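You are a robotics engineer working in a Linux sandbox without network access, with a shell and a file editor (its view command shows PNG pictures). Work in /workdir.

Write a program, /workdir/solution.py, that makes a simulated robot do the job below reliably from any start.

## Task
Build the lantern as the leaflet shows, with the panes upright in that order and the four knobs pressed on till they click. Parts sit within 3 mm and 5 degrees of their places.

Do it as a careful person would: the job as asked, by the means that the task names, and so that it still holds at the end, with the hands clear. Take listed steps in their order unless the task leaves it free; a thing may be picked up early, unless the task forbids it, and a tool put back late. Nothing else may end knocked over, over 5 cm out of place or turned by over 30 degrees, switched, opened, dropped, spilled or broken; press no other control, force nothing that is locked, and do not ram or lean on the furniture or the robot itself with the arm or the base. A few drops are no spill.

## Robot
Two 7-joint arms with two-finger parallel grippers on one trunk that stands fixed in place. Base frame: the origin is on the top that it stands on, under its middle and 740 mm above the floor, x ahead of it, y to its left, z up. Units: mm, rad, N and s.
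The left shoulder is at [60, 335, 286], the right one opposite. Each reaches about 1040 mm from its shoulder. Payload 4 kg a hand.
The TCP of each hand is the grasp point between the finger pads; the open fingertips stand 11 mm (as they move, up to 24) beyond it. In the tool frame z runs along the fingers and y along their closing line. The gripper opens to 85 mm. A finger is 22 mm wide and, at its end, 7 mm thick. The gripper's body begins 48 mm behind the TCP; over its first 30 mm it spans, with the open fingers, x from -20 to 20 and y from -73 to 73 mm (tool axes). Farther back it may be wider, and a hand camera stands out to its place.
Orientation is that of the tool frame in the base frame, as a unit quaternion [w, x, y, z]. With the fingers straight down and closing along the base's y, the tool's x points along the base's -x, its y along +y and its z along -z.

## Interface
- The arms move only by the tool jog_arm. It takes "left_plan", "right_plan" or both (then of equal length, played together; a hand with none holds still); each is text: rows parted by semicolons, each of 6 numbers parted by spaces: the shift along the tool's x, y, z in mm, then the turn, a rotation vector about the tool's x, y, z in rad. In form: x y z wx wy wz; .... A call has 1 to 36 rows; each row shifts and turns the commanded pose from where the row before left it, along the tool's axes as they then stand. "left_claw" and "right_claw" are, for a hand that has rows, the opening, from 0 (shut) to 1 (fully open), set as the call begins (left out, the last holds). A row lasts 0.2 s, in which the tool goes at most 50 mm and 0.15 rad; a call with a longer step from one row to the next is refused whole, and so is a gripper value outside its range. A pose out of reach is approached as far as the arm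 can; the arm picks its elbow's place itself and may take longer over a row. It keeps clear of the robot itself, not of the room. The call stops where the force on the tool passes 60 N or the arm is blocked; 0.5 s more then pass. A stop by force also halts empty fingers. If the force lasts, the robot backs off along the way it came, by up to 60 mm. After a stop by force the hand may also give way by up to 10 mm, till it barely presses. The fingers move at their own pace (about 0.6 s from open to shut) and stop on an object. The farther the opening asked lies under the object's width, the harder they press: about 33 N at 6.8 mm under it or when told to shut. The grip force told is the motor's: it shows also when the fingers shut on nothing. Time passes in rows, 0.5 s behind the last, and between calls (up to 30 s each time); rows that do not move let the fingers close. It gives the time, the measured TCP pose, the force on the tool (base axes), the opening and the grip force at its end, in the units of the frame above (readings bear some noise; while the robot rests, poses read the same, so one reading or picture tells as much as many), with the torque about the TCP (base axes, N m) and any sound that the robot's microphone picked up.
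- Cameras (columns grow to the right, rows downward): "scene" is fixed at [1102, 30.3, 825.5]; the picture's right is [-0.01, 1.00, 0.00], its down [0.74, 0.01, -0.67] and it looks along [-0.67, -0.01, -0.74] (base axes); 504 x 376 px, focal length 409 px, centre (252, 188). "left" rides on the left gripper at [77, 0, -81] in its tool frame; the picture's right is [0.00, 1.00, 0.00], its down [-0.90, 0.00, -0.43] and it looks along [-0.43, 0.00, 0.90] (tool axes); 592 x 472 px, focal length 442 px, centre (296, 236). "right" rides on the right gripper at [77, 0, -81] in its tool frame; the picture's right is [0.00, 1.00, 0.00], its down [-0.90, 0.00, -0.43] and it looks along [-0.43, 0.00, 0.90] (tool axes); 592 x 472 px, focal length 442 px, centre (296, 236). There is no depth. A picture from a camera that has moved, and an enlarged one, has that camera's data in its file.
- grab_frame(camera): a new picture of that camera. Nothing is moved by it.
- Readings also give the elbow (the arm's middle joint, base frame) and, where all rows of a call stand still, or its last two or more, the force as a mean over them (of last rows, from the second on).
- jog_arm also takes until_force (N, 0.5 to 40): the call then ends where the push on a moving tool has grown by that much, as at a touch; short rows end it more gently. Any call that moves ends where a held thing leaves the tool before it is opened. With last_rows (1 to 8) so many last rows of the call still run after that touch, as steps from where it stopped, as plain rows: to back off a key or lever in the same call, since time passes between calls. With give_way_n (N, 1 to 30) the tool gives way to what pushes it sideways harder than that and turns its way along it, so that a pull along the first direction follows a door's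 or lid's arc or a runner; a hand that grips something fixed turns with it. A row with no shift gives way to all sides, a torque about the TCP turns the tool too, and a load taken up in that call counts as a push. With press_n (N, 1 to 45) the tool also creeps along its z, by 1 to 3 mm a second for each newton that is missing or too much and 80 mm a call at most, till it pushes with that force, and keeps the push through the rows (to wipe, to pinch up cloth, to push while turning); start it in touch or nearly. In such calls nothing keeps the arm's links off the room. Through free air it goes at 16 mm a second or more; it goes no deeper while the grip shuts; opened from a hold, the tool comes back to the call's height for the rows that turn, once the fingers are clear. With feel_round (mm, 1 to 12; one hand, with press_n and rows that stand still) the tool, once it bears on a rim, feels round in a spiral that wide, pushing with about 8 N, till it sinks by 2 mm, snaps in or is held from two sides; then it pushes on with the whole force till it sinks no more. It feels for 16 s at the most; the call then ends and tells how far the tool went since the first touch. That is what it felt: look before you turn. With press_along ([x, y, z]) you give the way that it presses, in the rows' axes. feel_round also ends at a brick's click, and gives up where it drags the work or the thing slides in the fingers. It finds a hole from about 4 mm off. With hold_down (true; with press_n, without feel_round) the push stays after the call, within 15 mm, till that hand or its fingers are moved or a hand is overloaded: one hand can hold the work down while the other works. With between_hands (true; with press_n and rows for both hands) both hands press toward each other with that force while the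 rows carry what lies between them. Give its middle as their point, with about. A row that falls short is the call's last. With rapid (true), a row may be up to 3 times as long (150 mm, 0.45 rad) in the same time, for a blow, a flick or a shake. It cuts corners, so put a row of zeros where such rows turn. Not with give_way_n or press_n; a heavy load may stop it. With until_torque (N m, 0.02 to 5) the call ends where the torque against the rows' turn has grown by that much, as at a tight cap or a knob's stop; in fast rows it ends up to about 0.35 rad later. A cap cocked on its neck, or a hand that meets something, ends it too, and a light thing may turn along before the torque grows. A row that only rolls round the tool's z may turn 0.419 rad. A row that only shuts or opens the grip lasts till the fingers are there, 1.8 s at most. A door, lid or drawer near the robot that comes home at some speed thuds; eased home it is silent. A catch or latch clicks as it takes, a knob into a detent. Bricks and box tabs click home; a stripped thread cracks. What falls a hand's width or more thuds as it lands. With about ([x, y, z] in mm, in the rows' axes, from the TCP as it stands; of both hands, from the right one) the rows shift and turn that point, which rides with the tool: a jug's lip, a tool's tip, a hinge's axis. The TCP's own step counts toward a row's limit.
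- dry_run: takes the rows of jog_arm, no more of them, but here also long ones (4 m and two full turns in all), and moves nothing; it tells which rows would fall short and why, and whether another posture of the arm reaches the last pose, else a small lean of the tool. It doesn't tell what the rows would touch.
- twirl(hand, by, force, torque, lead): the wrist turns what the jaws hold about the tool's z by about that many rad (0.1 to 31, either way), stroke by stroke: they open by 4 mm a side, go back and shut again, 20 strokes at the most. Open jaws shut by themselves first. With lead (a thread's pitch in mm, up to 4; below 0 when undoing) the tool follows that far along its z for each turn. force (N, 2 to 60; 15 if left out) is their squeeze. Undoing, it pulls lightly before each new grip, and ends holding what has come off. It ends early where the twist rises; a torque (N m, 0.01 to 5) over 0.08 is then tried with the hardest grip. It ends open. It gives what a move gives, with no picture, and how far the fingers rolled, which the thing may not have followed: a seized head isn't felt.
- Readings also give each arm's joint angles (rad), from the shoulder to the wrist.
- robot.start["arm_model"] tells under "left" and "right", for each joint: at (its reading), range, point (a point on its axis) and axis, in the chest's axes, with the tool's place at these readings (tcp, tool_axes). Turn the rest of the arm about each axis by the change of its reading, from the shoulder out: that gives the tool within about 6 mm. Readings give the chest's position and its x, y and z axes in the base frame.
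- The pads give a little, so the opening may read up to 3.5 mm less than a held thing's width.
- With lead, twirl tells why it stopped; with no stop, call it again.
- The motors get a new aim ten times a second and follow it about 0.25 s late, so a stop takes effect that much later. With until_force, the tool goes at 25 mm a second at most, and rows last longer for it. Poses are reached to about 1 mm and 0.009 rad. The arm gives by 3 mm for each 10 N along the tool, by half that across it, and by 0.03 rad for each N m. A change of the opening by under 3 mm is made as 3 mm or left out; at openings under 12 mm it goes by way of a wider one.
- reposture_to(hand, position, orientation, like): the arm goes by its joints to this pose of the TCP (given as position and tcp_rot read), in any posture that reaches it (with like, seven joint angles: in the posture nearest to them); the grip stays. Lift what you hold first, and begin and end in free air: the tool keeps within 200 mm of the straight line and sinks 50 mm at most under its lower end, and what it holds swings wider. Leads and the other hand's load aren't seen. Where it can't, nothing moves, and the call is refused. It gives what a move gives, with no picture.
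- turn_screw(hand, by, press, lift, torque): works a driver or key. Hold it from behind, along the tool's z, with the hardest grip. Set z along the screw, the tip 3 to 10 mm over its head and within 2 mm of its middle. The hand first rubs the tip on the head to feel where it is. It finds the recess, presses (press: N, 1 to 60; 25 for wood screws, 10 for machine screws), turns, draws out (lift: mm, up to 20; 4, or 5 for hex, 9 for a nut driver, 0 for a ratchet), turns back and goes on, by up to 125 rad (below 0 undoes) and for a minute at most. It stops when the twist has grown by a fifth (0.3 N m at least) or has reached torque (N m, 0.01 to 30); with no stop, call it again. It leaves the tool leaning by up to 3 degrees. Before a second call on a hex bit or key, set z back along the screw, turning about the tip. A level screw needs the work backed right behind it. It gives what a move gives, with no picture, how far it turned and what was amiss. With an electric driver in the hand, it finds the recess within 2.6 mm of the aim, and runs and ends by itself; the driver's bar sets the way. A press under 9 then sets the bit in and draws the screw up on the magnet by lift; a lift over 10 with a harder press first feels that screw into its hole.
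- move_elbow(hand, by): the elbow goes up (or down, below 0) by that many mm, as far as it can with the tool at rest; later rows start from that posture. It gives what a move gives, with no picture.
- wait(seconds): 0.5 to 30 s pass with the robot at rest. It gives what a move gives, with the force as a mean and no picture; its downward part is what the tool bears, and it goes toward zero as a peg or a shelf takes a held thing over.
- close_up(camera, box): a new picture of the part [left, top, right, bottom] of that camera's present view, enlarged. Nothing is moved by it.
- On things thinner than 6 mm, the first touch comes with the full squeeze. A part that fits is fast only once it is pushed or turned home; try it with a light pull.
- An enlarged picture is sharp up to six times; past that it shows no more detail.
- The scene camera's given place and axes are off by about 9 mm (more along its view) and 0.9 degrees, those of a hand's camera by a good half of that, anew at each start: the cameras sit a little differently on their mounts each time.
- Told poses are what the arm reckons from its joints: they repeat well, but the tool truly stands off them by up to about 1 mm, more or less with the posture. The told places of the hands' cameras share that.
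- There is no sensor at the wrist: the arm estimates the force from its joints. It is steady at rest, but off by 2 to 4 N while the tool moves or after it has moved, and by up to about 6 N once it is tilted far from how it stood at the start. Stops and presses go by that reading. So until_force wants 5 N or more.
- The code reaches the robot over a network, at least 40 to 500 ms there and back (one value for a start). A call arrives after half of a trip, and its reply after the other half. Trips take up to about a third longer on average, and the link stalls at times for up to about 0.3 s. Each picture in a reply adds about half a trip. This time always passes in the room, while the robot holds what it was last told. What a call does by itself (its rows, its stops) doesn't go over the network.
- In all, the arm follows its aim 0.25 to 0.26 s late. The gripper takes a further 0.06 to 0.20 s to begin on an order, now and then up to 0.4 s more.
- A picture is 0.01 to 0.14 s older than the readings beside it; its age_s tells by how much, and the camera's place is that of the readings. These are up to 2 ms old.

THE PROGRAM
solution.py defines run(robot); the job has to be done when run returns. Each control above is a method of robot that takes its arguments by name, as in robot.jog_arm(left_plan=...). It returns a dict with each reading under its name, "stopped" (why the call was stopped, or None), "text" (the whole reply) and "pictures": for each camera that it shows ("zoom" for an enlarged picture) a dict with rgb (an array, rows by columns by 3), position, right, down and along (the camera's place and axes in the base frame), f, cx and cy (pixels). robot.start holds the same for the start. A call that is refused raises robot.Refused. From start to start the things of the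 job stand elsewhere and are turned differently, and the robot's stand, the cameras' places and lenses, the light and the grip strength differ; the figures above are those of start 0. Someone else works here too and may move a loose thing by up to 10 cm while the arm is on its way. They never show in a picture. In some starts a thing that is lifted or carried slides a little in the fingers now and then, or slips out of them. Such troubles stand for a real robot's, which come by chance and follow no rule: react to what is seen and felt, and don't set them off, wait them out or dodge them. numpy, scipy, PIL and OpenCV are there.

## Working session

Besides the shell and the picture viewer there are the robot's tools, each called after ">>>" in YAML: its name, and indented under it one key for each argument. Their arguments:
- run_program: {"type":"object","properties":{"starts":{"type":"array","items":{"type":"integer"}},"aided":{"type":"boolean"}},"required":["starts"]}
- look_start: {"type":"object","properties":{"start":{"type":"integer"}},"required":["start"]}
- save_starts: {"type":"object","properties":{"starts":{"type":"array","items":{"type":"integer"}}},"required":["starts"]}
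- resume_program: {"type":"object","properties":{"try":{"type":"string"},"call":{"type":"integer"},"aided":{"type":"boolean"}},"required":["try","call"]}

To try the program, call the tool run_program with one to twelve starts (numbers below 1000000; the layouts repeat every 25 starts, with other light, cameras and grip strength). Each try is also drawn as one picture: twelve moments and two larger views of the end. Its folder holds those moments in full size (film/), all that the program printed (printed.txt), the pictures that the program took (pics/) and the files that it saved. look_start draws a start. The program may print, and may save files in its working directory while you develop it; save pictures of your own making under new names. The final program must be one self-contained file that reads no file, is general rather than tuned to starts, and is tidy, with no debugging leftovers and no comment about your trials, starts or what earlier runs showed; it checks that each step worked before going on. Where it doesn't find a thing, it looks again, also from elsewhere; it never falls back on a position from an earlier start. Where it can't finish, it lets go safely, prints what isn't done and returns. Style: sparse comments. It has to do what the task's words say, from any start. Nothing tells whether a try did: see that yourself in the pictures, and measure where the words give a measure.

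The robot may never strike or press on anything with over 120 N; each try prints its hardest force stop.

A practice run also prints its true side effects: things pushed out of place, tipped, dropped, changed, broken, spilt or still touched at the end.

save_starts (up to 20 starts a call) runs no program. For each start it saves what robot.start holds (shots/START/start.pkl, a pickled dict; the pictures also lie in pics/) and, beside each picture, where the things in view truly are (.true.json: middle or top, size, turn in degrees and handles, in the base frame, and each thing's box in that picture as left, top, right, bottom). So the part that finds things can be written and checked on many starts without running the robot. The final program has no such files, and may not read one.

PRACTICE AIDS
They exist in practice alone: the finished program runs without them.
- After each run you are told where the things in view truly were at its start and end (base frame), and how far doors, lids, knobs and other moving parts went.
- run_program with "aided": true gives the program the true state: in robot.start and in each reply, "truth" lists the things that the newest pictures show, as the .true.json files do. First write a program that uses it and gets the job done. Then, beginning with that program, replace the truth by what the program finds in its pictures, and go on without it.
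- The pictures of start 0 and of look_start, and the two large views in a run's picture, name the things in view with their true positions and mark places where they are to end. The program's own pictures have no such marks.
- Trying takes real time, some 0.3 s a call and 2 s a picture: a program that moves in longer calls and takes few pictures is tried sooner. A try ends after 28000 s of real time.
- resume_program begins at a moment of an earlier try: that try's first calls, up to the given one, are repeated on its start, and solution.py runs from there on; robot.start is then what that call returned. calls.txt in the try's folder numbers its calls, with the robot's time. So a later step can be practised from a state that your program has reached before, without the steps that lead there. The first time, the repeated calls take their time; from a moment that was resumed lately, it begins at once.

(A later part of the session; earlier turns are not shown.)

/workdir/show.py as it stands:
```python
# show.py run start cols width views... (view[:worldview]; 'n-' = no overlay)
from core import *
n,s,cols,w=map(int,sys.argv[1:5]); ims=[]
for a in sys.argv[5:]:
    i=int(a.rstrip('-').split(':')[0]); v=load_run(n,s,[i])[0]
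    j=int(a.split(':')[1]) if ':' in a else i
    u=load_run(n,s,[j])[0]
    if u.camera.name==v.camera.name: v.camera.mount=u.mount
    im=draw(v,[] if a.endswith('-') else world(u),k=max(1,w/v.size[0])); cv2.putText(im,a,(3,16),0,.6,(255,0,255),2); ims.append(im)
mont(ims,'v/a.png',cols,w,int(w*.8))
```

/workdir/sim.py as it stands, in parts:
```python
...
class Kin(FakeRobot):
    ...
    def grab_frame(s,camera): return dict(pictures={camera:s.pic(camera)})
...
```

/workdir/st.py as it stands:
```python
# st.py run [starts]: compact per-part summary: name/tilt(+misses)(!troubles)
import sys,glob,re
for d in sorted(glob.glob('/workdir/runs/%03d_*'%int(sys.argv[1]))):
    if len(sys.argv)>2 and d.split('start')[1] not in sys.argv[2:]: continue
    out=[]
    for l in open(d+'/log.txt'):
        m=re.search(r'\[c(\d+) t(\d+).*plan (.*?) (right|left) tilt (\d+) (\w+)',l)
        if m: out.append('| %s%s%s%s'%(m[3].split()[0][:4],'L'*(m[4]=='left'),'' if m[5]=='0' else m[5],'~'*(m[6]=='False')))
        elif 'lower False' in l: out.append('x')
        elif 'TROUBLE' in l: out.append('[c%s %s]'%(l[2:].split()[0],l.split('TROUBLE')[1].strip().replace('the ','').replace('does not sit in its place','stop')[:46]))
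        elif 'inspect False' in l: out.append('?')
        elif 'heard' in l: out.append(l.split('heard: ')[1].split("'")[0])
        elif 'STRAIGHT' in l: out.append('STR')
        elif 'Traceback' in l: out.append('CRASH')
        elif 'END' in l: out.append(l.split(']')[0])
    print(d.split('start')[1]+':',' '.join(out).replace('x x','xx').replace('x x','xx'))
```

>>> run_program:
  starts: [206,207,208,209,210,211,212,213,214,215,216,217]
  aided: false

```text
start 206: the program ran to its end; ended at 1060 s after 621 calls; force stops 0; side effects: none; picture: runs/039_start206/film.png
truly, at the start (base frame, mm): lantern base middle [439.0, 56.0, 10.0], turned 22.0 degrees; battery tealight middle [362.0, -160.0, 34.0], turned -72.0 degrees; lantern post middle [146.0, -115.0, 69.0], turned 45.0 degrees; lantern post middle [183.0, -78.0, 69.0], turned 45.0 degrees; lantern post middle [220.0, -42.0, 69.0], turned 45.0 degrees; lantern post middle [257.0, -5.0, 69.0], turned 45.0 degrees; blossom pane middle [569.0, 221.0, 59.0], turned 42.0 degrees; sun pane middle [646.0, 135.0, 59.0], turned 42.0 degrees; leaf pane middle [530.0, 264.0, 59.0], turned 42.0 degrees; snowflake pane middle [607.0, 178.0, 59.0], turned 42.0 degrees; lantern frame middle [758.0, 343.0, 11.0], turned -45.0 degrees; lantern knob middle [326.0, -285.0, 9.0], turned 47.0 degrees; lantern knob middle [196.0, -155.0, 27.0], turned 134.0 degrees; lantern knob middle [79.0, -123.0, 11.0], turned 48.0 degrees; lantern knob middle [216.0, -93.0, 27.0], turned 137.0 degrees; lantern leaflet middle [229.0, 217.0, 133.0], turned 45.0 degrees
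truly, at the end (base frame, mm): lantern base middle [438.0, 55.0, 10.0], turned 21.0 degrees; lantern post middle [462.0, 109.0, 73.0], turned -158.0 degrees; lantern post middle [384.0, 79.0, 73.0], turned -69.0 degrees; lantern post middle [493.0, 31.0, 73.0], turned 112.0 degrees; lantern post middle [415.0, 0.0, 73.0], turned 21.0 degrees; blossom pane middle [454.0, 16.0, 70.0], turned 21.0 degrees; sun pane middle [478.0, 70.0, 70.0], turned 111.0 degrees; leaf pane middle [423.0, 94.0, 70.0], turned 21.0 degrees; snowflake pane middle [400.0, 39.0, 70.0], turned 112.0 degrees; lantern frame middle [439.0, 55.0, 125.0], turned -158.0 degrees; lantern knob middle [463.0, 109.0, 141.0], turned -18.0 degrees; lantern knob middle [415.0, 0.0, 141.0], turned 128.0 degrees; lantern knob middle [493.0, 31.0, 141.0], turned 20.0 degrees; lantern knob middle [384.0, 79.0, 141.0], turned 130.0 degrees
The lantern is built.

start 207: the program ran to its end; ended at 940 s after 560 calls; force stops 0; side effects: none; picture: runs/039_start207/film.png
truly, at the start (base frame, mm): lantern base middle [433.0, 69.0, 10.0], turned 61.0 degrees; battery tealight middle [350.0, -143.0, 34.0], turned 38.0 degrees; lantern post middle [142.0, -106.0, 69.0], turned 43.0 degrees; lantern post middle [180.0, -71.0, 69.0], turned 43.0 degrees; lantern post middle [218.0, -36.0, 69.0], turned 43.0 degrees; lantern post middle [256.0, 0.0, 69.0], turned 43.0 degrees; blossom pane middle [535.0, 197.0, 59.0], turned 45.0 degrees; sun pane middle [617.0, 116.0, 59.0], turned 45.0 degrees; leaf pane middle [493.0, 238.0, 59.0], turned 45.0 degrees; snowflake pane middle [576.0, 157.0, 59.0], turned 45.0 degrees; lantern frame middle [703.0, 267.0, 14.0], turned 121.0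 degrees; lantern knob middle [198.0, -149.0, 27.0], turned -158.0 degrees; lantern knob middle [111.0, -141.0, 11.0], turned 92.0 degrees; lantern knob middle [236.0, -83.0, 27.0], turned 180.0 degrees; lantern knob middle [308.0, -255.0, 11.0], turned -53.0 degrees; lantern leaflet middle [267.0, 269.0, 133.0], turned 50.0 degrees
truly, at the end (base frame, mm): lantern base middle [433.0, 69.0, 10.0], turned 61.0 degrees; lantern post middle [416.0, 126.0, 73.0], turned -119.0 degrees; lantern post middle [490.0, 86.0, 73.0], turned 151.0 degrees; lantern post middle [376.0, 52.0, 73.0], turned -29.0 degrees; lantern post middle [449.0, 12.0, 73.0], turned 61.0 degrees; blossom pane middle [396.0, 89.0, 70.0], turned 61.0 degrees; sun pane middle [413.0, 32.0, 70.0], turned -29.0 degrees; leaf pane middle [470.0, 48.0, 70.0], turned 61.0 degrees; snowflake pane middle [453.0, 106.0, 70.0], turned -28.0 degrees; lantern frame middle [433.0, 69.0, 125.0], turned 61.0 degrees; lantern knob middle [376.0, 52.0, 141.0], turned -158.0 degrees; lantern knob middle [490.0, 86.0, 141.0], turned 53.0 degrees; lantern knob middle [450.0, 12.0, 141.0], turned 170.0 degrees; lantern knob middle [416.0, 126.0, 141.0], turned 16.0 degrees
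The lantern is built.

start 208: the program ran to its end; ended at 1037 s after 656 calls; force stops 0; side effects: none; picture: runs/039_start208/film.png
truly, at the start (base frame, mm): lantern base middle [411.0, 3.0, 10.0], turned 43.0 degrees; battery tealight middle [328.0, -154.0, 34.0], turned -16.0 degrees; lantern post middle [146.0, -186.0, 69.0], turned 45.0 degrees; lantern post middle [183.0, -149.0, 69.0], turned 45.0 degrees; lantern post middle [220.0, -112.0, 69.0], turned 45.0 degrees; lantern post middle [257.0, -76.0, 69.0], turned 45.0 degrees; blossom pane middle [543.0, 138.0, 59.0], turned 41.0 degrees; sun pane middle [618.0, 50.0, 59.0], turned 41.0 degrees; leaf pane middle [505.0, 182.0, 59.0], turned 41.0 degrees; snowflake pane middle [581.0, 94.0, 59.0], turned 41.0 degrees; lantern frame middle [660.0, 234.0, 14.0], turned 140.0 degrees; lantern knob middle [356.0, -267.0, 11.0], turned 169.0 degrees; lantern knob middle [281.0, -207.0, 27.0], turned 26.0 degrees; lantern knob middle [323.0, -230.0, 27.0], turned -135.0 degrees; lantern leaflet middle [296.0, 210.0, 133.0], turned 45.0 degrees; lantern pane board middle [618.0, 166.0, 13.0], turned 41.0 degrees
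truly, at the end (base frame, mm): lantern base middle [412.0, 3.0, 10.0], turned 43.0 degrees; lantern post middle [414.0, 63.0, 73.0], turned -137.0 degrees; lantern post middle [353.0, 5.0, 73.0], turned -47.0 degrees; lantern post middle [472.0, 2.0, 73.0], turned 134.0 degrees; lantern post middle [410.0, -56.0, 73.0], turned 44.0 degrees; blossom pane middle [441.0, -27.0, 70.0], turned 44.0 degrees; sun pane middle [443.0, 32.0, 70.0], turned 134.0 degrees; leaf pane middle [384.0, 34.0, 70.0], turned 43.0 degrees; snowflake pane middle [382.0, -26.0, 70.0], turned 134.0 degrees; lantern frame middle [412.0, 3.0, 125.0], turned 133.0 degrees; lantern knob middle [472.0, 2.0, 141.0], turned -108.0 degrees; lantern knob middle [410.0, -57.0, 141.0], turned 50.0 degrees; lantern knob middle [414.0, 63.0, 141.0], turned -111.0 degrees; lantern knob middle [353.0, 5.0, 141.0], turned -100.0 degrees
The lantern is built.

start 209: the program ran to its end; ended at 1010 s after 646 calls; force stops 1, the hardest at 84 N; side effects: none; picture: runs/039_start209/film.png
truly, at the start (base frame, mm): lantern base middle [478.0, -180.0, 10.0], turned -20.0 degrees; battery tealight middle [429.0, -263.0, 13.0], turned -45.0 degrees; lantern post middle [172.0, -135.0, 69.0], turned 0.0 degrees; lantern post middle [224.0, -135.0, 69.0], turned 0.0 degrees; lantern post middle [276.0, -135.0, 69.0], turned 0.0 degrees; lantern post middle [328.0, -135.0, 69.0], turned 0.0 degrees; blossom pane middle [691.0, -177.0, 59.0], turned -16.0 degrees; sun pane middle [658.0, -288.0, 59.0], turned -16.0 degrees; leaf pane middle [707.0, -121.0, 59.0], turned -16.0 degrees; snowflake pane middle [675.0, -233.0, 59.0], turned -16.0 degrees; lantern frame middle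 [848.0, -269.0, 14.0], turned -95.0 degrees; lantern knob middle [126.0, -148.0, 11.0], turned 55.0 degrees; lantern knob middle [198.0, -263.0, 27.0], turned 68.0 degrees; lantern knob middle [214.0, -201.0, 27.0], turned 43.0 degrees; lantern knob middle [265.0, -199.0, 27.0], turned -103.0 degrees; lantern leaflet middle [477.0, 54.0, 133.0], turned 1.0 degrees
truly, at the end (base frame, mm): lantern base middle [479.0, -180.0, 10.0], turned -19.0 degrees; lantern post middle [532.0, -154.0, 73.0], turned 161.0 degrees; lantern post middle [453.0, -126.0, 73.0], turned -109.0 degrees; lantern post middle [505.0, -233.0, 73.0], turned 71.0 degrees; lantern post middle [425.0, -206.0, 73.0], turned -19.0 degrees; blossom pane middle [465.0, -220.0, 70.0], turned -19.0 degrees; sun pane middle [519.0, -194.0, 70.0], turned 71.0 degrees; leaf pane middle [493.0, -140.0, 70.0], turned -19.0 degrees; snowflake pane middle [439.0, -166.0, 70.0], turned 71.0 degrees; lantern frame middle [479.0, -180.0, 125.0], turned -110.0 degrees; lantern knob middle [453.0, -126.0, 141.0], turned 56.0 degrees; lantern knob middle [505.0, -233.0, 141.0], turned 48.0 degrees; lantern knob middle [425.0, -206.0, 141.0], turned 25.0 degrees; lantern knob middle [532.0, -154.0, 141.0], turned -112.0 degrees
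The lantern is built.

start 210: the program ran to its end; ended at 832 s after 550 calls; force stops 0; side effects: none; picture: runs/039_start210/film.png
truly, at the start (base frame, mm): lantern base middle [514.0, -168.0, 10.0], turned 24.0 degrees; battery tealight middle [358.0, -348.0, 24.0], turned -175.0 degrees; lantern post middle [222.0, -135.0, 69.0], turned 0.0 degrees; lantern post middle [274.0, -135.0, 69.0], turned 0.0 degrees; lantern post middle [326.0, -135.0, 69.0], turned 0.0 degrees; lantern post middle [378.0, -135.0, 69.0], turned 0.0 degrees; blossom pane middle [724.0, -183.0, 59.0], turned 8.0 degrees; sun pane middle [739.0, -298.0, 59.0], turned 8.0 degrees; leaf pane middle [716.0, -125.0, 59.0], turned 8.0 degrees; snowflake pane middle [731.0, -240.0, 59.0], turned 8.0 degrees; lantern frame middle [902.0, -171.0, 14.0], turned -9.0 degrees; lantern knob middle [197.0, -306.0, 27.0], turned 36.0 degrees; lantern knob middle [266.0, -349.0, 11.0], turned 6.0 degrees; lantern knob middle [241.0, -218.0, 27.0], turned 110.0 degrees; lantern leaflet middle [550.0, 50.0, 133.0], turned 0.0 degrees; lantern pane board middle [802.0, -200.0, 13.0], turned 8.0 degrees
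truly, at the end (base frame, mm): lantern base middle [513.0, -168.0, 10.0], turned 25.0 degrees; lantern post middle [534.0, -112.0, 73.0], turned -155.0 degrees; lantern post middle [569.0, -189.0, 73.0], turned 115.0 degrees; lantern post middle [458.0, -148.0, 73.0], turned -65.0 degrees; lantern post middle [493.0, -224.0, 73.0], turned 25.0 degrees; blossom pane middle [496.0, -130.0, 70.0], turned 25.0 degrees; sun pane middle [475.0, -186.0, 70.0], turned -65.0 degrees; leaf pane middle [531.0, -207.0, 70.0], turned 25.0 degrees; snowflake pane middle [552.0, -150.0, 70.0], turned -65.0 degrees; lantern frame middle [514.0, -168.0, 125.0], turned 25.0 degrees; lantern knob middle [570.0, -189.0, 141.0], turned 104.0 degrees; lantern knob middle [493.0, -224.0, 141.0], turned -40.0 degrees; lantern knob middle [457.0, -148.0, 141.0], turned -169.0 degrees; lantern knob middle [534.0, -112.0, 141.0], turned 104.0 degrees
The lantern is built.

start 211: the program ran to its end; ended at 885 s after 558 calls; force stops 0; side effects: none; picture: runs/039_start211/film.png
truly, at the start (base frame, mm): lantern base middle [513.0, -196.0, 10.0], turned 2.0 degrees; battery tealight middle [322.0, -243.0, 34.0], turned -82.0 degrees; lantern post middle [172.0, -135.0, 69.0], turned 0.0 degrees; lantern post middle [224.0, -135.0, 69.0], turned 0.0 degrees; lantern post middle [276.0, -135.0, 69.0], turned 0.0 degrees; lantern post middle [328.0, -135.0, 69.0], turned 0.0 degrees; blossom pane middle [692.0, -180.0, 59.0], turned -3.0 degrees; sun pane middle [686.0, -296.0, 59.0], turned -3.0 degrees; leaf pane middle [695.0, -122.0, 59.0], turned -3.0 degrees; snowflake pane middle [689.0, -238.0, 59.0], turned -3.0 degrees; lantern frame middle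 [837.0, -309.0, 14.0], turned 50.0 degrees; lantern knob middle [149.0, -66.0, 11.0], turned -19.0 degrees; lantern knob middle [151.0, -198.0, 27.0], turned -74.0 degrees; lantern knob middle [259.0, -350.0, 11.0], turned 104.0 degrees; lantern knob middle [146.0, -297.0, 27.0], turned -115.0 degrees; lantern leaflet middle [518.0, 53.0, 133.0], turned 4.0 degrees
truly, at the end (base frame, mm): lantern base middle [512.0, -196.0, 10.0], turned 3.0 degrees; lantern post middle [552.0, -153.0, 73.0], turned -177.0 degrees; lantern post middle [468.0, -156.0, 73.0], turned -87.0 degrees; lantern post middle [556.0, -237.0, 73.0], turned 93.0 degrees; lantern post middle [472.0, -240.0, 73.0], turned 3.0 degrees; blossom pane middle [514.0, -239.0, 70.0], turned 3.0 degrees; sun pane middle [554.0, -195.0, 70.0], turned 93.0 degrees; leaf pane middle [510.0, -155.0, 70.0], turned 2.0 degrees; snowflake pane middle [470.0, -198.0, 70.0], turned 93.0 degrees; lantern frame middle [512.0, -196.0, 125.0], turned 92.0 degrees; lantern knob middle [468.0, -156.0, 141.0], turned -66.0 degrees; lantern knob middle [556.0, -237.0, 141.0], turned -142.0 degrees; lantern knob middle [472.0, -240.0, 141.0], turned -174.0 degrees; lantern knob middle [552.0, -153.0, 141.0], turned -42.0 degrees
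The lantern is built.

start 212: the program ran to its end; ended at 812 s after 536 calls; force stops 0; side effects: none; picture: runs/039_start212/film.png
truly, at the start (base frame, mm): lantern base middle [462.0, -153.0, 10.0], turned -14.0 degrees; battery tealight middle [376.0, -268.0, 25.0], turned -165.0 degrees; lantern post middle [172.0, -135.0, 69.0], turned 0.0 degrees; lantern post middle [224.0, -135.0, 69.0], turned 0.0 degrees; lantern post middle [276.0, -135.0, 69.0], turned 0.0 degrees; lantern post middle [328.0, -135.0, 69.0], turned 0.0 degrees; blossom pane middle [700.0, -188.0, 59.0], turned 3.0 degrees; sun pane middle [707.0, -303.0, 59.0], turned 3.0 degrees; leaf pane middle [696.0, -130.0, 59.0], turned 3.0 degrees; snowflake pane middle [703.0, -246.0, 59.0], turned 3.0 degrees; lantern frame middle [849.0, -150.0, 14.0], turned -38.0 degrees; lantern knob middle [274.0, -276.0, 27.0], turned -75.0 degrees; lantern knob middle [217.0, -209.0, 27.0], turned 137.0 degrees; lantern knob middle [130.0, -293.0, 11.0], turned -169.0 degrees; lantern knob middle [178.0, -47.0, 11.0], turned -109.0 degrees; lantern leaflet middle [445.0, 41.0, 133.0], turned -3.0 degrees
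truly, at the end (base frame, mm): lantern base middle [462.0, -153.0, 10.0], turned -14.0 degrees; lantern post middle [513.0, -123.0, 73.0], turned 166.0 degrees; lantern post middle [431.0, -102.0, 73.0], turned -104.0 degrees; lantern post middle [492.0, -204.0, 73.0], turned 76.0 degrees; lantern post middle [410.0, -183.0, 73.0], turned -14.0 degrees; blossom pane middle [452.0, -194.0, 70.0], turned -15.0 degrees; sun pane middle [502.0, -164.0, 70.0], turned 76.0 degrees; leaf pane middle [472.0, -112.0, 70.0], turned -14.0 degrees; snowflake pane middle [421.0, -142.0, 70.0], turned 75.0 degrees; lantern frame middle [462.0, -153.0, 125.0], turned -105.0 degrees; lantern knob middle [410.0, -183.0, 141.0], turned -61.0 degrees; lantern knob middle [492.0, -204.0, 141.0], turned 114.0 degrees; lantern knob middle [431.0, -102.0, 141.0], turned 168.0 degrees; lantern knob middle [513.0, -123.0, 141.0], turned -163.0 degrees
The lantern is built.

start 213: the program ran to its end; ended at 832 s after 560 calls; force stops 0; side effects: none; picture: runs/039_start213/film.png
truly, at the start (base frame, mm): lantern base middle [391.0, 61.0, 10.0], turned 17.0 degrees; battery tealight middle [293.0, -106.0, 34.0], turned 26.0 degrees; lantern post middle [146.0, -115.0, 69.0], turned 45.0 degrees; lantern post middle [183.0, -79.0, 69.0], turned 45.0 degrees; lantern post middle [220.0, -42.0, 69.0], turned 45.0 degrees; lantern post middle [257.0, -5.0, 69.0], turned 45.0 degrees; blossom pane middle [556.0, 203.0, 59.0], turned 34.0 degrees; sun pane middle [621.0, 107.0, 59.0], turned 34.0 degrees; leaf pane middle [524.0, 251.0, 59.0], turned 34.0 degrees; snowflake pane middle [589.0, 155.0, 59.0], turned 34.0 degrees; lantern frame middle [713.0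, 312.0, 14.0], turned 6.0 degrees; lantern knob middle [179.0, -272.0, 9.0], turned 159.0 degrees; lantern knob middle [372.0, -201.0, 11.0], turned -175.0 degrees; lantern pane board middle [634.0, 222.0, 13.0], turned 34.0 degrees; lantern post board middle [255.0, -113.0, 8.0], turned 45.0 degrees; lantern leaflet middle [224.0, 211.0, 133.0], turned 47.0 degrees
truly, at the end (base frame, mm): lantern base middle [392.0, 61.0, 10.0], turned 18.0 degrees; lantern post middle [419.0, 113.0, 73.0], turned -163.0 degrees; lantern post middle [339.0, 88.0, 73.0], turned -73.0 degrees; lantern post middle [444.0, 33.0, 73.0], turned 107.0 degrees; blossom pane middle [404.0, 21.0, 70.0], turned 18.0 degrees; sun pane middle [432.0, 73.0, 70.0], turned 107.0 degrees; leaf pane middle [379.0, 101.0, 70.0], turned 18.0 degrees; snowflake pane middle [352.0, 48.0, 70.0], turned 107.0 degrees; lantern frame middle [392.0, 60.0, 125.0], turned -72.0 degrees; lantern knob middle [419.0, 113.0, 141.0], turned 55.0 degrees; lantern knob middle [444.0, 33.0, 141.0], turned -168.0 degrees; lantern knob middle [364.0, 8.0, 141.0], turned -104.0 degrees; lantern knob middle [339.0, 88.0, 141.0], turned 58.0 degrees
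The lantern is built.

start 214: the program ran to its end; ended at 1077 s after 572 calls; force stops 0; side effects: none; picture: runs/039_start214/film.png
truly, at the start (base frame, mm): lantern base middle [476.0, 80.0, 10.0], turned 75.0 degrees; battery tealight middle [324.0, -93.0, 34.0], turned 22.0 degrees; lantern post middle [146.0, -115.0, 69.0], turned 45.0 degrees; lantern post middle [183.0, -79.0, 69.0], turned 45.0 degrees; lantern post middle [220.0, -42.0, 69.0], turned 45.0 degrees; lantern post middle [257.0, -5.0, 69.0], turned 45.0 degrees; blossom pane middle [569.0, 210.0, 59.0], turned 53.0 degrees; sun pane middle [662.0, 141.0, 59.0], turned 53.0 degrees; leaf pane middle [523.0, 245.0, 59.0], turned 53.0 degrees; snowflake pane middle [616.0, 175.0, 59.0], turned 53.0 degrees; lantern frame middle [768.0, 255.0, 14.0], turned -31.0 degrees; lantern knob middle [220.0, -169.0, 27.0], turned -91.0 degrees; lantern knob middle [267.0, -302.0, 11.0], turned -110.0 degrees; lantern knob middle [78.0, -73.0, 11.0], turned -72.0 degrees; lantern knob middle [169.0, -149.0, 27.0], turned -143.0 degrees; lantern leaflet middle [242.0, 239.0, 133.0], turned 44.0 degrees
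truly, at the end (base frame, mm): lantern base middle [476.0, 79.0, 10.0], turned 75.0 degrees; lantern post middle [446.0, 131.0, 73.0], turned -106.0 degrees; lantern post middle [528.0, 110.0, 73.0], turned 165.0 degrees; lantern post middle [425.0, 49.0, 73.0], turned -14.0 degrees; lantern post middle [507.0, 28.0, 73.0], turned 76.0 degrees; blossom pane middle [435.0, 90.0, 70.0], turned 76.0 degrees; sun pane middle [466.0, 39.0, 70.0], turned -15.0 degrees; leaf pane middle [517.0, 69.0, 70.0], turned 75.0 degrees; snowflake pane middle [487.0, 120.0, 70.0], turned -14.0 degrees; lantern frame middle [477.0, 80.0, 125.0], turned -105.0 degrees; lantern knob middle [507.0, 28.0, 141.0], turned -135.0 degrees; lantern knob middle [528.0, 110.0, 141.0], turned -113.0 degrees; lantern knob middle [425.0, 49.0, 141.0], turned -42.0 degrees; lantern knob middle [446.0, 131.0, 141.0], turned 162.0 degrees
The lantern is built.

start 215: the program ran to its end; ended at 1090 s after 593 calls; force stops 0; side effects: none; picture: runs/039_start215/film.png
truly, at the start (base frame, mm): lantern base middle [415.0, 83.0, 10.0], turned 52.0 degrees; battery tealight middle [282.0, -57.0, 34.0], turned -70.0 degrees; lantern post middle [146.0, -115.0, 69.0], turned 45.0 degrees; lantern post middle [183.0, -78.0, 69.0], turned 45.0 degrees; lantern post middle [220.0, -42.0, 69.0], turned 45.0 degrees; lantern post middle [257.0, -5.0, 69.0], turned 45.0 degrees; blossom pane middle [532.0, 201.0, 59.0], turned 50.0 degrees; sun pane middle [621.0, 126.0, 59.0], turned 50.0 degrees; leaf pane middle [488.0, 238.0, 59.0], turned 50.0 degrees; snowflake pane middle [577.0, 163.0, 59.0], turned 50.0 degrees; lantern frame middle [632.0, 288.0, 14.0], turned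 -104.0 degrees; lantern knob middle [367.0, -199.0, 11.0], turned 2.0 degrees; lantern knob middle [311.0, -225.0, 27.0], turned -47.0 degrees; lantern knob middle [204.0, -123.0, 27.0], turned 122.0 degrees; lantern leaflet middle [254.0, 242.0, 133.0], turned 44.0 degrees; lantern pane board middle [602.0, 240.0, 13.0], turned 50.0 degrees
truly, at the end (base frame, mm): lantern base middle [414.0, 83.0, 10.0], turned 52.0 degrees; lantern post middle [407.0, 142.0, 73.0], turned -128.0 degrees; lantern post middle [474.0, 91.0, 73.0], turned 142.0 degrees; lantern post middle [356.0, 76.0, 73.0], turned -38.0 degrees; lantern post middle [422.0, 24.0, 73.0], turned 52.0 degrees; blossom pane middle [382.0, 109.0, 70.0], turned 52.0 degrees; sun pane middle [389.0, 50.0, 70.0], turned -38.0 degrees; leaf pane middle [448.0, 57.0, 70.0], turned -128.0 degrees; snowflake pane middle [440.0, 117.0, 70.0], turned -37.0 degrees; lantern frame middle [415.0, 83.0, 125.0], turned -128.0 degrees; lantern knob middle [407.0, 142.0, 141.0], turned 86.0 degrees; lantern knob middle [422.0, 24.0, 141.0], turned -45.0 degrees; lantern knob middle [474.0, 91.0, 141.0], turned 107.0 degrees; lantern knob middle [356.0, 76.0, 141.0], turned 70.0 degrees
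The lantern is built.

start 216: the program ran to its end; ended at 1063 s after 570 calls; force stops 0; side effects: none; picture: runs/039_start216/film.png
truly, at the start (base frame, mm): lantern base middle [527.0, -220.0, 10.0], turned -36.0 degrees; battery tealight middle [346.0, -265.0, 34.0], turned -157.0 degrees; lantern post middle [172.0, -135.0, 69.0], turned 0.0 degrees; lantern post middle [224.0, -135.0, 69.0], turned 0.0 degrees; lantern post middle [276.0, -135.0, 69.0], turned 0.0 degrees; lantern post middle [328.0, -135.0, 69.0], turned 0.0 degrees; blossom pane middle [692.0, -189.0, 59.0], turned -4.0 degrees; sun pane middle [684.0, -305.0, 59.0], turned -4.0 degrees; leaf pane middle [697.0, -131.0, 59.0], turned -4.0 degrees; snowflake pane middle [688.0, -247.0, 59.0], turned -4.0 degrees; lantern frame middle [860.0, -183.0, 14.0], turned -107.0 degrees; lantern knob middle [218.0, -309.0, 27.0], turned 17.0 degrees; lantern knob middle [256.0, -168.0, 27.0], turned -179.0 degrees; lantern knob middle [214.0, -359.0, 11.0], turned -35.0 degrees; lantern leaflet middle [475.0, 33.0, 133.0], turned -1.0 degrees; lantern pane board middle [765.0, -222.0, 13.0], turned -4.0 degrees
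truly, at the end (base frame, mm): lantern base middle [527.0, -220.0, 10.0], turned -36.0 degrees; lantern post middle [586.0, -211.0, 73.0], turned 144.0 degrees; lantern post middle [469.0, -230.0, 73.0], turned -36.0 degrees; lantern post middle [537.0, -279.0, 73.0], turned 54.0 degrees; blossom pane middle [493.0, -195.0, 70.0], turned 54.0 degrees; sun pane middle [503.0, -254.0, 70.0], turned -36.0 degrees; leaf pane middle [561.0, -244.0, 70.0], turned 54.0 degrees; snowflake pane middle [552.0, -186.0, 70.0], turned -36.0 degrees; lantern frame middle [527.0, -220.0, 125.0], turned -36.0 degrees; lantern knob middle [518.0, -161.0, 141.0], turned 35.0 degrees; lantern knob middle [537.0, -279.0, 141.0], turned -124.0 degrees; lantern knob middle [586.0, -211.0, 141.0], turned 155.0 degrees; lantern knob middle [469.0, -230.0, 141.0], turned 9.0 degrees
The lantern is built.

start 217: the program ran to its end; ended at 957 s after 611 calls; force stops 0; side effects: none; picture: runs/039_start217/film.png
truly, at the start (base frame, mm): lantern base middle [522.0, -218.0, 10.0], turned 9.0 degrees; battery tealight middle [351.0, -260.0, 34.0], turned -51.0 degrees; lantern post middle [172.0, -135.0, 69.0], turned 0.0 degrees; lantern post middle [224.0, -135.0, 69.0], turned 0.0 degrees; lantern post middle [276.0, -135.0, 69.0], turned 0.0 degrees; lantern post middle [328.0, -135.0, 69.0], turned 0.0 degrees; blossom pane middle [660.0, -192.0, 59.0], turned 7.0 degrees; sun pane middle [673.0, -307.0, 59.0], turned 7.0 degrees; leaf pane middle [654.0, -134.0, 59.0], turned 7.0 degrees; snowflake pane middle [667.0, -249.0, 59.0], turned 7.0 degrees; lantern frame middle [867.0, -287.0, 13.0], turned 172.0 degrees; lantern knob middle [169.0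, -32.0, 9.0], turned 45.0 degrees; lantern leaflet middle [477.0, 53.0, 133.0], turned 0.0 degrees; lantern post board middle [250.0, -210.0, 8.0], turned 0.0 degrees; lantern pane board middle [738.0, -211.0, 13.0], turned 7.0 degrees
truly, at the end (base frame, mm): lantern base middle [520.0, -218.0, 10.0], turned 9.0 degrees; lantern post middle [555.0, -170.0, 73.0], turned -171.0 degrees; lantern post middle [472.0, -184.0, 73.0], turned -81.0 degrees; lantern post middle [568.0, -253.0, 73.0], turned 99.0 degrees; lantern post middle [485.0, -267.0, 73.0], turned 8.0 degrees; blossom pane middle [527.0, -260.0, 70.0], turned 9.0 degrees; sun pane middle [562.0, -212.0, 70.0], turned 99.0 degrees; leaf pane middle [514.0, -177.0, 70.0], turned 9.0 degrees; snowflake pane middle [479.0, -225.0, 70.0], turned 99.0 degrees; lantern frame middle [521.0, -218.0, 125.0], turned -171.0 degrees; lantern knob middle [485.0, -267.0, 141.0], turned -98.0 degrees; lantern knob middle [555.0, -170.0, 141.0], turned 117.0 degrees; lantern knob middle [568.0, -253.0, 141.0], turned -52.0 degrees; lantern knob middle [472.0, -184.0, 141.0], turned -128.0 degrees
The lantern is built.
```

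```bash
cd /workdir; python3 st.py 39; grep -n -i "60 N\|blocked\|backed\|passed" runs/039_start209/log.txt | cut -c1-400; grep -h gentle runs/039_*/log.txt | cut -c1-60 | tr '\n' ';'
```

```text
206: | teal | post ? ? | post | post | post8 | blos15 | sun15 | leaf15 | snow15 | framL7 | knob snap | knob15 snap | knob15 snap | knob82 [c576 knob stop] | knob38 snap [c621 t1060 v192
207: | teal | post | post | post STR | post8 | blos7 | sun7 x | leaf7 | snow7 | framL | knob snap | knob8 snap | knob15 snap | knob15 snap [c560 t940 v178
208: ? | teal [c76 tealight slipped out of fingers] [c96 tealight lies where no hand can take it] | teal | post | post | post8 | post23 | blos | sun7 | leaf7 | snow | framL | knobL112 [c463 knob stop] | knob82 [c494 knob stop] | knob45 snap | knob snap | knob snap | knob8 snap [c656 t1037 v194
209: ? | teal135 [c82 tealight stop] | teal90 [c104 right arm did not arrive (stopped in row 2 (ri] [c113 tealight stop] | teal | post STR | post | post | post8 | blos | sun | leaf7 | snow | fram22 | knob23 snap | knob8 snap | knob15 snap ? ? | knob30 snap [c646 t1010 v199
210: STR | teal7 [c59 tealight is no longer where it was seen] | teal | post | post | post | post | blos7 | sun7 | leaf7 | snow7 | fram30 | knob snap | knob15 snap | knob23 snap STR | knob30 snap [c550 t832 v172
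211: | teal [c56 tealight is no longer where it was seen] ? ? | teal23 | post | post | post | post8 | blos | sun | leaf | snow | fram15 | knob8 snap | knob23 snap | knob23 snap | knob38 snap [c558 t884 v175
212: | teal7 | post | post | post | post8 | blos x | sun | leaf | snow x | fram22 | knob15 snap | knob snap | knob15 snap | knob38 snap [c536 t812 v171
213: | teal | post | post | post | post7 | blos15 | sun7 | leaf15 | snow7 | framL | knob snap | knob snap | knob8 snap | knob52 snap [c560 t832 v175
214: | teal | post | post STR | post | post8 | blos15 | sun22 | leaf15 | snow15 | framL | knob15 snap | knob15 snap | knob15 snap | knob15 snap [c572 t1077 v177
215: | teal | post | post | post | post8 [c202 post has shifted in fingers] | blos7 | sun15 | leaf7 [c297 leaf pane has shifted in fingers] | snow7 | framL | knob15 snap | knob snap | knob8 [c491 fingers did not close well on knob] ? | knob snap | knob8 snap [c593 t1090 v187
216: | teal | post | post | post [c191 post stop] | post8 | blos | sun | leaf | snow | fram22 | knob23 snap | knob105 [c445 knob stop] STR | knob45 snap | knob8 snap | knob23 snap [c570 t1063 v177
217: | teal | post | post | post | post8 | blos | sun | leaf | snow | fram30 [c351 frame slipped out of fingers] | fram30 | knob30 snap | knob8 snap | knob15~ [c493 knob stop] | knob52 [c519 knob stop] | knob snap | knob30 snap [c611 t957 v185
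49:[c104 t176 v23]     jog_arm stopped in row 2 (right hand): the force on the tool passed its limit at 84 N (the readings are from after the stop); the commanded pose is now the measured one []
50:[c104 t176 v23] TROUBLE the right arm did not arrive (stopped in row 2 (right hand): the force on the tool passed its limit at 84 N (the readings are from after the stop); the commanded pose is now the measured one)
[c61 t122 v15]   gentle 35.6 36.9 0.7 False;[c63 t126 v15]   gentle 35.4 36.9 3.9 True;[c65 t129 v15]   gentle 35.1 36.9 4.9 False;[c62 t124 v15]   gentle 35.6 36.8 1.3 False;[c64 t127 v15]   gentle 35.4 36.8 2.4 False;[c70 t116 v18]   gentle 35.6 36.8 3.4 True;[c72 t119 v18]   gentle 35.4 36.8 3.1 False;[c113 t188 v27]   gentle 35.6 36.4 3.0 False;[c70 t125 v18]   gentle 35.6 36.5 1.1 False;[c72 t128 v18]   gentle 35.4 36.5 2.9 False;[c99 t164 v23]   gentle 35.6 36.8 3.8 False;[c130 t227 v28]   gentle 35.6 36.8 3.7 False;[c82 t137 v21]   gentle 35.6 37.1 4.6 False;[c94 t165 v26]   gentle 35.6 37.2 4.5 True;[c96 t168 v26]   gentle 35.4 37.2 4.3 False;[c64 t109 v16]   gentle 35.6 36.7 3.0 True;[c66 t112 v16]   gentle 35.4 36.7 3.4 False;[c61 t112 v15]   gentle 35.6 36.8 1.0 False;[c63 t115 v15]   gentle 35.4 36.8 2.8 False;[c63 t138 v16]   gentle 35.6 36.8 2.0 False;[c61 t132 v15]   gentle 35.6 36.4 0.8 False;[c63 t136 v15]   gentle 35.4 36.4 2.6 False;[c61 t127 v15]   gentle 35.6 36.8 0.6 False;[c63 t130 v15]   gentle 35.4 36.4 2.5 False;[c61 t109 v15]   gentle 35.6 36.7 4.7 False;
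```

```bash
cd /workdir; sed -n 30,56p runs/039_start209/log.txt | cut -c1-250; sed -n 96,106p runs/039_start209/calls.txt; echo; awk '{c=substr($1,3)+0} c>=60&&c<=116' runs/039_start208/log.txt | grep -v "likeliest\|lens" | cut -c1-220; python3 show.py 39 209 3 500 21 22 23 24 25 17
```

```text
[c62 t108 v17]   real True tealight c[ 429.2 -263.6   14.5] yaw-62.3 lean135.9/173 0.58 [337, 337]
[c62 t108 v17] inspect True tealight c[ 429.2 -263.6   14.5] yaw-62.3 lean135.9/173
[c62 t108 v17] plan tealight right tilt 135 True [-10.87   0.     0.13] 51 [369.15   0.14  32.81   0.04  -0.03  -0.21] cost 22 [] cpu 25
[c70 t125 v18]   gentle 35.6 36.5 1.1 False
[c72 t128 v18]   gentle 35.4 36.5 2.9 False
[c74 t130 v18] took tealight c[ 430.  -264.3   45.6] yaw-1.9 lean136.1/173 width 36.5 2.6
[c78 t133 v18]   lens right [-0.08 -0.06 -0.3 ] [-0.42 -0.08 -0.2 ] [-0.21  0.02 -0.03]
[c78 t133 v19]   gauge 1 0.92 [-0.54  0.34 -0.24] [ 0.01 -0.06  0.04]
[c78 t133 v19]   off [-18.22   0.52 -18.26] [-0.11  0.    0.08] drift [0. 0. 0.] 1
[c80 t138 v19]   lower True [1.64 0.03 0.84] [-0.12  0.17  0.02]
[c82 t142 v19] PUT False tealight c[ 520.6 -340.1   14.4] yaw-0.0 lean135.2/-180 [-53.92 158.84   9.28] [  0.06 135.17   0.11]
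[c82 t142 v19] TROUBLE the tealight does not sit in its place
[c91 t151 v22]   likeliest 2 tealight c[ 519.4 -340.5   14.1] yaw-0.0 lean134.9/-178 0.62 0.92
[c91 t151 v22]   likeliest 4 tealight c[ 519.4 -340.5   14.1] yaw-0.0 lean134.9/-178 0.62 0.92
[c91 t151 v22]   real True tealight c[ 519.4 -340.5   14.1] yaw-0.0 lean134.9/-178 0.62 [335, 335]
[c91 t151 v22] inspect True tealight c[ 519.4 -340.5   14.1] yaw-0.0 lean134.9/-178
[c91 t151 v22] plan tealight right tilt 90 True [-15.38   0.     4.  ] 51 [281.05  -0.45  32.24   0.67  -0.5    0.62] cost 16 [] cpu 27
[c99 t164 v23]   gentle 35.6 36.8 3.8 False
[c101 t166 v23] took tealight c[ 518.1 -340.6   44.2] yaw26.6 lean134.7/-179 width 36.8 3.2
[c104 t176 v23]     jog_arm stopped in row 2 (right hand): the force on the tool passed its limit at 84 N (the readings are from after the stop); the commanded pose is now the measured one []
[c104 t176 v23] TROUBLE the right arm did not arrive (stopped in row 2 (right hand): the force on the tool passed its limit at 84 N (the readings are from after the stop); the commanded pose is now the measured one)
[c107 t186 v23]   elbow off 33 [-0.46  1.12 -0.23  1.15 -0.3   1.49 -0.63] [-0.55  1.15 -0.42  1.15 -0.14  1.47 -0.75]
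[c109 t186 v24]   gauge 1 0.67 [1.29 0.53 0.22] [-0.07 -0.15  0.02]
[c109 t186 v24]   off [-19.62   3.02  17.33] [0.51 0.22 0.54] drift [0. 0. 0.] 1
[c111 t192 v24]   lower True [ 1.17 -0.21 -1.61] [0.58 0.1  0.45]
[c113 t196 v24] PUT False tealight c[ 520.5 -340.1   23.8] yaw120.6 lean45.1/119 [-169.85   42.25   -2.67] [ 0.76 45.1   0.13]
[c113 t196 v24] TROUBLE the tealight does not sit in its place
96 157.9 s dry_run
97 160.8 s jog_arm
98 162.5 s jog_arm
99 164.1 s jog_arm
100 164.3 s dry_run
101 166.5 s jog_arm
102 167.4 s dry_run
103 175.3 s jog_arm
104 176.3 s jog_arm
105 176.7 s dry_run
106 184.6 s jog_arm

[c62 t103 v17]   real True tealight c[ 327.2 -154.4   32.6] yaw-120.1 lean0.8/45 0.68 [416, 416]
[c62 t103 v17] inspect True tealight c[ 327.2 -154.4   32.6] yaw-120.1 lean0.0/45
[c62 t103 v17] plan tealight right tilt 0 True [-0.    0.   29.38] 51 [319.75   0.58  46.88   0.     0.    -0.06] cost 1 [] cpu 23
[c70 t116 v18]     jog_arm stopped in row 4 (right hand): the held thing left the tool; the commanded pose is now the measured one []
[c70 t116 v18]   gentle 35.6 36.8 3.4 True
[c72 t119 v18]   gentle 35.4 36.8 3.1 False
[c74 t121 v18] took tealight c[ 327.4 -154.    63.1] yaw-149.7 lean0.4/87 width 36.8 3.5
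[c76 t123 v18]     jog_arm stopped in row 7 (right hand): the held thing left the tool; the commanded pose is now the measured one []
[c76 t123 v18] TROUBLE the tealight slipped out of the fingers
[c76 t123 v18] sightings []
[c82 t130 v20] sightings ['tealight c[358.7 -57.2  18.3] yaw45.5 lean90.0/-44', 'tealight c[366.7 -55.6  34.3] yaw47.9 lean90.0/-42', 'tealight c[ 402.4 -204.9   18.3] yaw44.1 lean90.0/-46', 'tealight c[ 390.8 -187.    1
[c91 t142 v23]   real True tealight c[357.8 -56.1  18. ] yaw48.1 lean89.5/-42 0.54 [394, 394]
[c91 t142 v23] inspect True tealight c[357.8 -56.1  18. ] yaw48.1 lean89.5/-42
[c94 t160 v23]     jog_arm stopped in row 19 (right hand): touch []
[c95 t163 v23]   pressed 6 [315.68 -47.52  58.78] [-0.8, 0.7, 1.7] 0.0
[c96 t165 v23] TROUBLE the tealight lies where no hand can take it
[c105 t174 v26]   real True tealight c[328.4 -37.   15.2] yaw0.0 lean0.4/105 0.67 [426, 426]
[c105 t174 v26] inspect True tealight c[328.4 -37.   15.2] yaw0.0 lean0.0/105
[c105 t174 v26] plan tealight right tilt 0 True [-0.    0.   29.38] 51 [397.36   0.83  29.51   0.     0.     0.04] cost 1 [] cpu 38
[c113 t188 v27]   gentle 35.6 36.4 3.0 False
[c115 t190 v27] took tealight c[328.5 -37.3  44.9] yaw-129.9 lean0.3/115 width 36.4 3.1
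```

View /workdir/v/a.png

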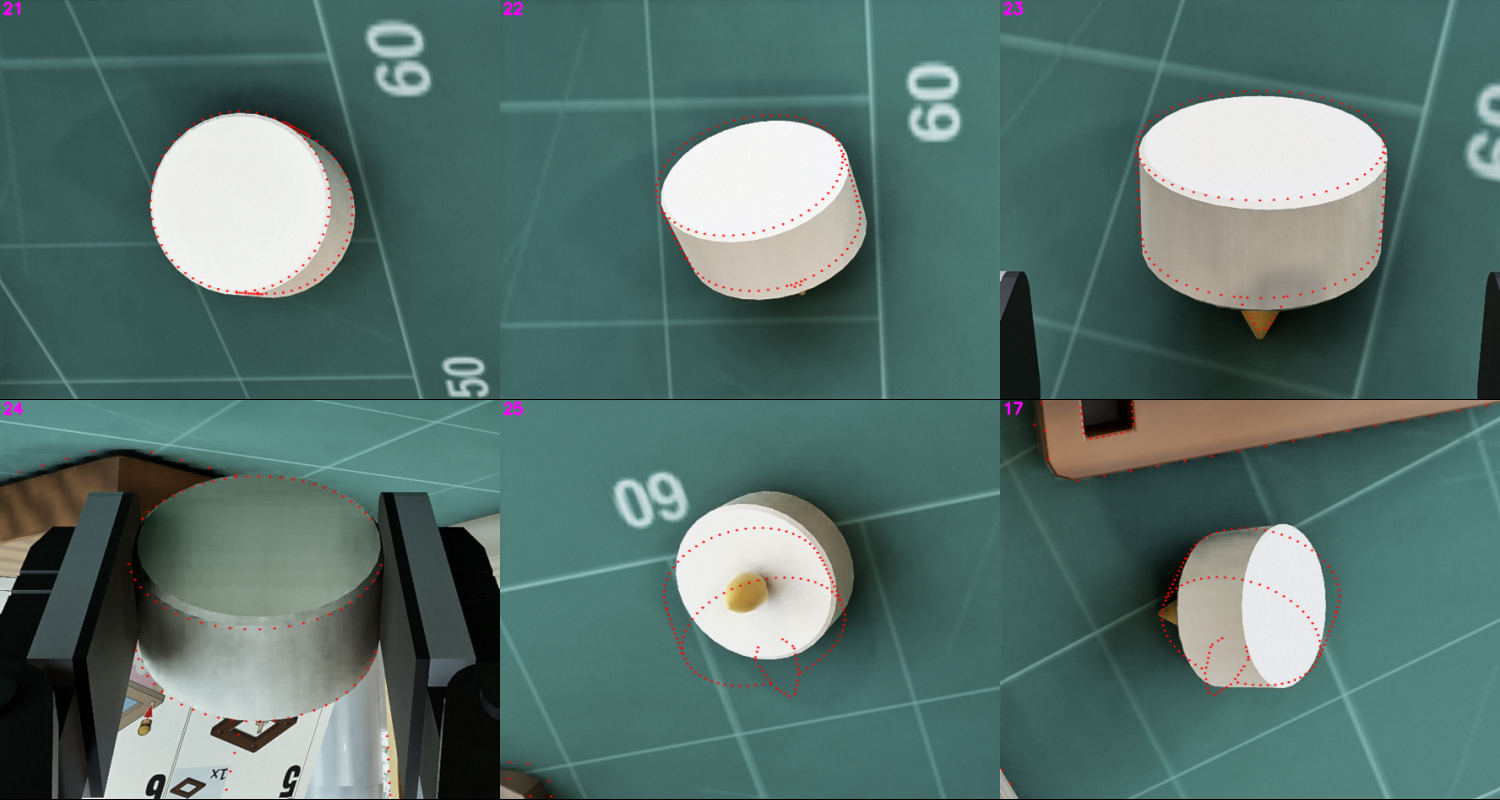

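```bash
cd /workdir; cat > solution.py <<'E'
import pickle, cv2
def run(robot):
    r = robot.start
    print(r['text'][:900])
    pickle.dump({k: v for k, v in r.items() if k != 'pictures'}, open('reading.pkl', 'wb'))
    for cam in ('scene', 'right'):
        cv2.imwrite(cam + '_now.png', robot.grab_frame(camera=cam)['pictures'][cam]['rgb'][:, :, ::-1])
E
```

```text
(no output)
```

>>> resume_program:
  try: "039_start209"
  call: 104

```text
start 209: the program ran to its end; ended at 177 s after 2 calls; force stops 1, the hardest at 84 N; side effects: lantern light is still touched; picture: runs/040_start209/film.png
truly, at the start (base frame, mm): lantern base middle [478.0, -180.0, 10.0], turned -20.0 degrees; battery tealight middle [429.0, -263.0, 13.0], turned -45.0 degrees; lantern post middle [172.0, -135.0, 69.0], turned 0.0 degrees; lantern post middle [224.0, -135.0, 69.0], turned 0.0 degrees; lantern post middle [276.0, -135.0, 69.0], turned 0.0 degrees; lantern post middle [328.0, -135.0, 69.0], turned 0.0 degrees; blossom pane middle [691.0, -177.0, 59.0], turned -16.0 degrees; sun pane middle [658.0, -288.0, 59.0], turned -16.0 degrees; leaf pane middle [707.0, -121.0, 59.0], turned -16.0 degrees; snowflake pane middle [675.0, -233.0, 59.0], turned -16.0 degrees; lantern frame middle [848.0, -269.0, 14.0], turned -95.0 degrees; lantern knob middle [126.0, -148.0, 11.0], turned 55.0 degrees; lantern knob middle [198.0, -263.0, 27.0], turned 68.0 degrees; lantern knob middle [214.0, -201.0, 27.0], turned 43.0 degrees; lantern knob middle [265.0, -199.0, 27.0], turned -103.0 degrees; lantern leaflet middle [477.0, 54.0, 133.0], turned 1.0 degrees
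truly, at the end (base frame, mm): lantern base middle [478.0, -180.0, 10.0], turned -20.0 degrees; battery tealight middle [214.0, 20.0, 236.0], turned -56.0 degrees; lantern post middle [172.0, -135.0, 69.0], turned 0.0 degrees; lantern post middle [224.0, -135.0, 69.0], turned 0.0 degrees; lantern post middle [276.0, -135.0, 69.0], turned 0.0 degrees; lantern post middle [328.0, -135.0, 69.0], turned 0.0 degrees; blossom pane middle [691.0, -177.0, 59.0], turned -16.0 degrees; sun pane middle [658.0, -288.0, 59.0], turned -16.0 degrees; leaf pane middle [707.0, -121.0, 59.0], turned -16.0 degrees; snowflake pane middle [675.0, -233.0, 59.0], turned -16.0 degrees; lantern frame middle [848.0, -269.0, 14.0], turned -95.0 degrees; lantern knob middle [126.0, -148.0, 11.0], turned 55.0 degrees; lantern knob middle [198.0, -263.0, 27.0], turned 68.0 degrees; lantern knob middle [214.0, -201.0, 27.0], turned 43.0 degrees; lantern knob middle [265.0, -199.0, 27.0], turned -103.0 degrees; lantern leaflet middle [467.0, 80.0, 133.0], turned -7.0 degrees
t: 176.3
left_position: [454.8, 545.3, 399.7]
left_tcp_rot: [-0.001, 0.969, 0.248, 0.0]
left_wrist_force: [0.3, 0.0, 0.2]
left_moment: [0.22, -0.1, -0.08]
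left_width: 85.1
left_finger_force: 0.0
left_joint angles: [-0.473, 0.328, 0.044, 1.162, -0.012, 1.651, 0.012]
left_elbow: [178.1, 397.1, 684.1]
right_position: [225.7, 36.6, 241.3]
right_tcp_rot: [0.138, 0.834, 0.464, -0.262]
right_wrist_force: [0.8, -0.5, -2.8]
right_moment: [-0.3, 0.15, -0.06]
right_width: 36.8
right_finger_force: 2.9
right_joint angles: [0.724, 0.871, -0.836, 1.161, 0.328, 1.883, -0.494]
right_elbow: [303.8, -124.0, 560.1]
right joints allow a turn about the tool's z of: [3.491, -3.84]
chest position: [-0.1, -0.1, 285.8]
chest axes: [[1.0, 0.0, -0.0001], [0.0, 1.0, 0.0], [0.0001, 0.0, 1.0]]
stops so far: 1, the hardest at 84 N
stopped in row 2 (right hand): the force on the tool passed its limit at 84 N (the readin
```

>>> resume_program:
  try: "039_start209"
  call: 103

```text
start 209: the program ran to its end; ended at 176 s after 2 calls; force stops 0; side effects: lantern light is still touched; lantern leaflet is still touched; lantern leaflet does not stay where it was left; picture: runs/041_start209/film.png
truly, at the start (base frame, mm): lantern base middle [478.0, -180.0, 10.0], turned -20.0 degrees; battery tealight middle [429.0, -263.0, 13.0], turned -45.0 degrees; lantern post middle [172.0, -135.0, 69.0], turned 0.0 degrees; lantern post middle [224.0, -135.0, 69.0], turned 0.0 degrees; lantern post middle [276.0, -135.0, 69.0], turned 0.0 degrees; lantern post middle [328.0, -135.0, 69.0], turned 0.0 degrees; blossom pane middle [691.0, -177.0, 59.0], turned -16.0 degrees; sun pane middle [658.0, -288.0, 59.0], turned -16.0 degrees; leaf pane middle [707.0, -121.0, 59.0], turned -16.0 degrees; snowflake pane middle [675.0, -233.0, 59.0], turned -16.0 degrees; lantern frame middle [848.0, -269.0, 14.0], turned -95.0 degrees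; lantern knob middle [126.0, -148.0, 11.0], turned 55.0 degrees; lantern knob middle [198.0, -263.0, 27.0], turned 68.0 degrees; lantern knob middle [214.0, -201.0, 27.0], turned 43.0 degrees; lantern knob middle [265.0, -199.0, 27.0], turned -103.0 degrees; lantern leaflet middle [477.0, 54.0, 133.0], turned 1.0 degrees
truly, at the end (base frame, mm): lantern base middle [478.0, -180.0, 10.0], turned -20.0 degrees; battery tealight middle [214.0, 16.0, 242.0], turned -57.0 degrees; lantern post middle [172.0, -135.0, 69.0], turned 0.0 degrees; lantern post middle [224.0, -135.0, 69.0], turned 0.0 degrees; lantern post middle [276.0, -135.0, 69.0], turned 0.0 degrees; lantern post middle [328.0, -135.0, 69.0], turned 0.0 degrees; blossom pane middle [691.0, -177.0, 59.0], turned -16.0 degrees; sun pane middle [658.0, -288.0, 59.0], turned -16.0 degrees; leaf pane middle [707.0, -121.0, 59.0], turned -16.0 degrees; snowflake pane middle [675.0, -233.0, 59.0], turned -16.0 degrees; lantern frame middle [848.0, -269.0, 14.0], turned -95.0 degrees; lantern knob middle [126.0, -148.0, 11.0], turned 55.0 degrees; lantern knob middle [198.0, -263.0, 27.0], turned 68.0 degrees; lantern knob middle [214.0, -201.0, 27.0], turned 43.0 degrees; lantern knob middle [265.0, -199.0, 27.0], turned -103.0 degrees; lantern leaflet middle [474.0, 75.0, 150.0], turned 2.0 degrees
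t: 175.3
left_position: [454.6, 545.3, 399.9]
left_tcp_rot: [-0.001, 0.969, 0.248, 0.0]
left_wrist_force: [-1.5, -1.1, -1.4]
left_moment: [0.44, -0.39, -0.01]
left_width: 85.1
left_finger_force: 0.0
left_joint angles: [-0.473, 0.328, 0.044, 1.162, -0.012, 1.651, 0.012]
left_elbow: [179.1, 397.1, 684.1]
right_position: [224.0, 32.6, 248.0]
right_tcp_rot: [0.152, 0.827, 0.461, -0.284]
right_wrist_force: [5.1, -2.4, 32.6]
right_moment: [3.58, -1.43, -0.56]
right_width: 36.8
right_finger_force: 2.9
right_joint angles: [0.742, 0.892, -0.824, 1.122, 0.314, 1.948, -0.492]
right_elbow: [303.8, -116.0, 554.1]
right joints allow a turn about the tool's z of: [3.316, -3.491]
chest position: [-0.2, -0.1, 285.8]
chest axes: [[1.0, 0.0, 0.0003], [0.0, 1.0, 0.0002], [-0.0003, -0.0002, 1.0]]
```

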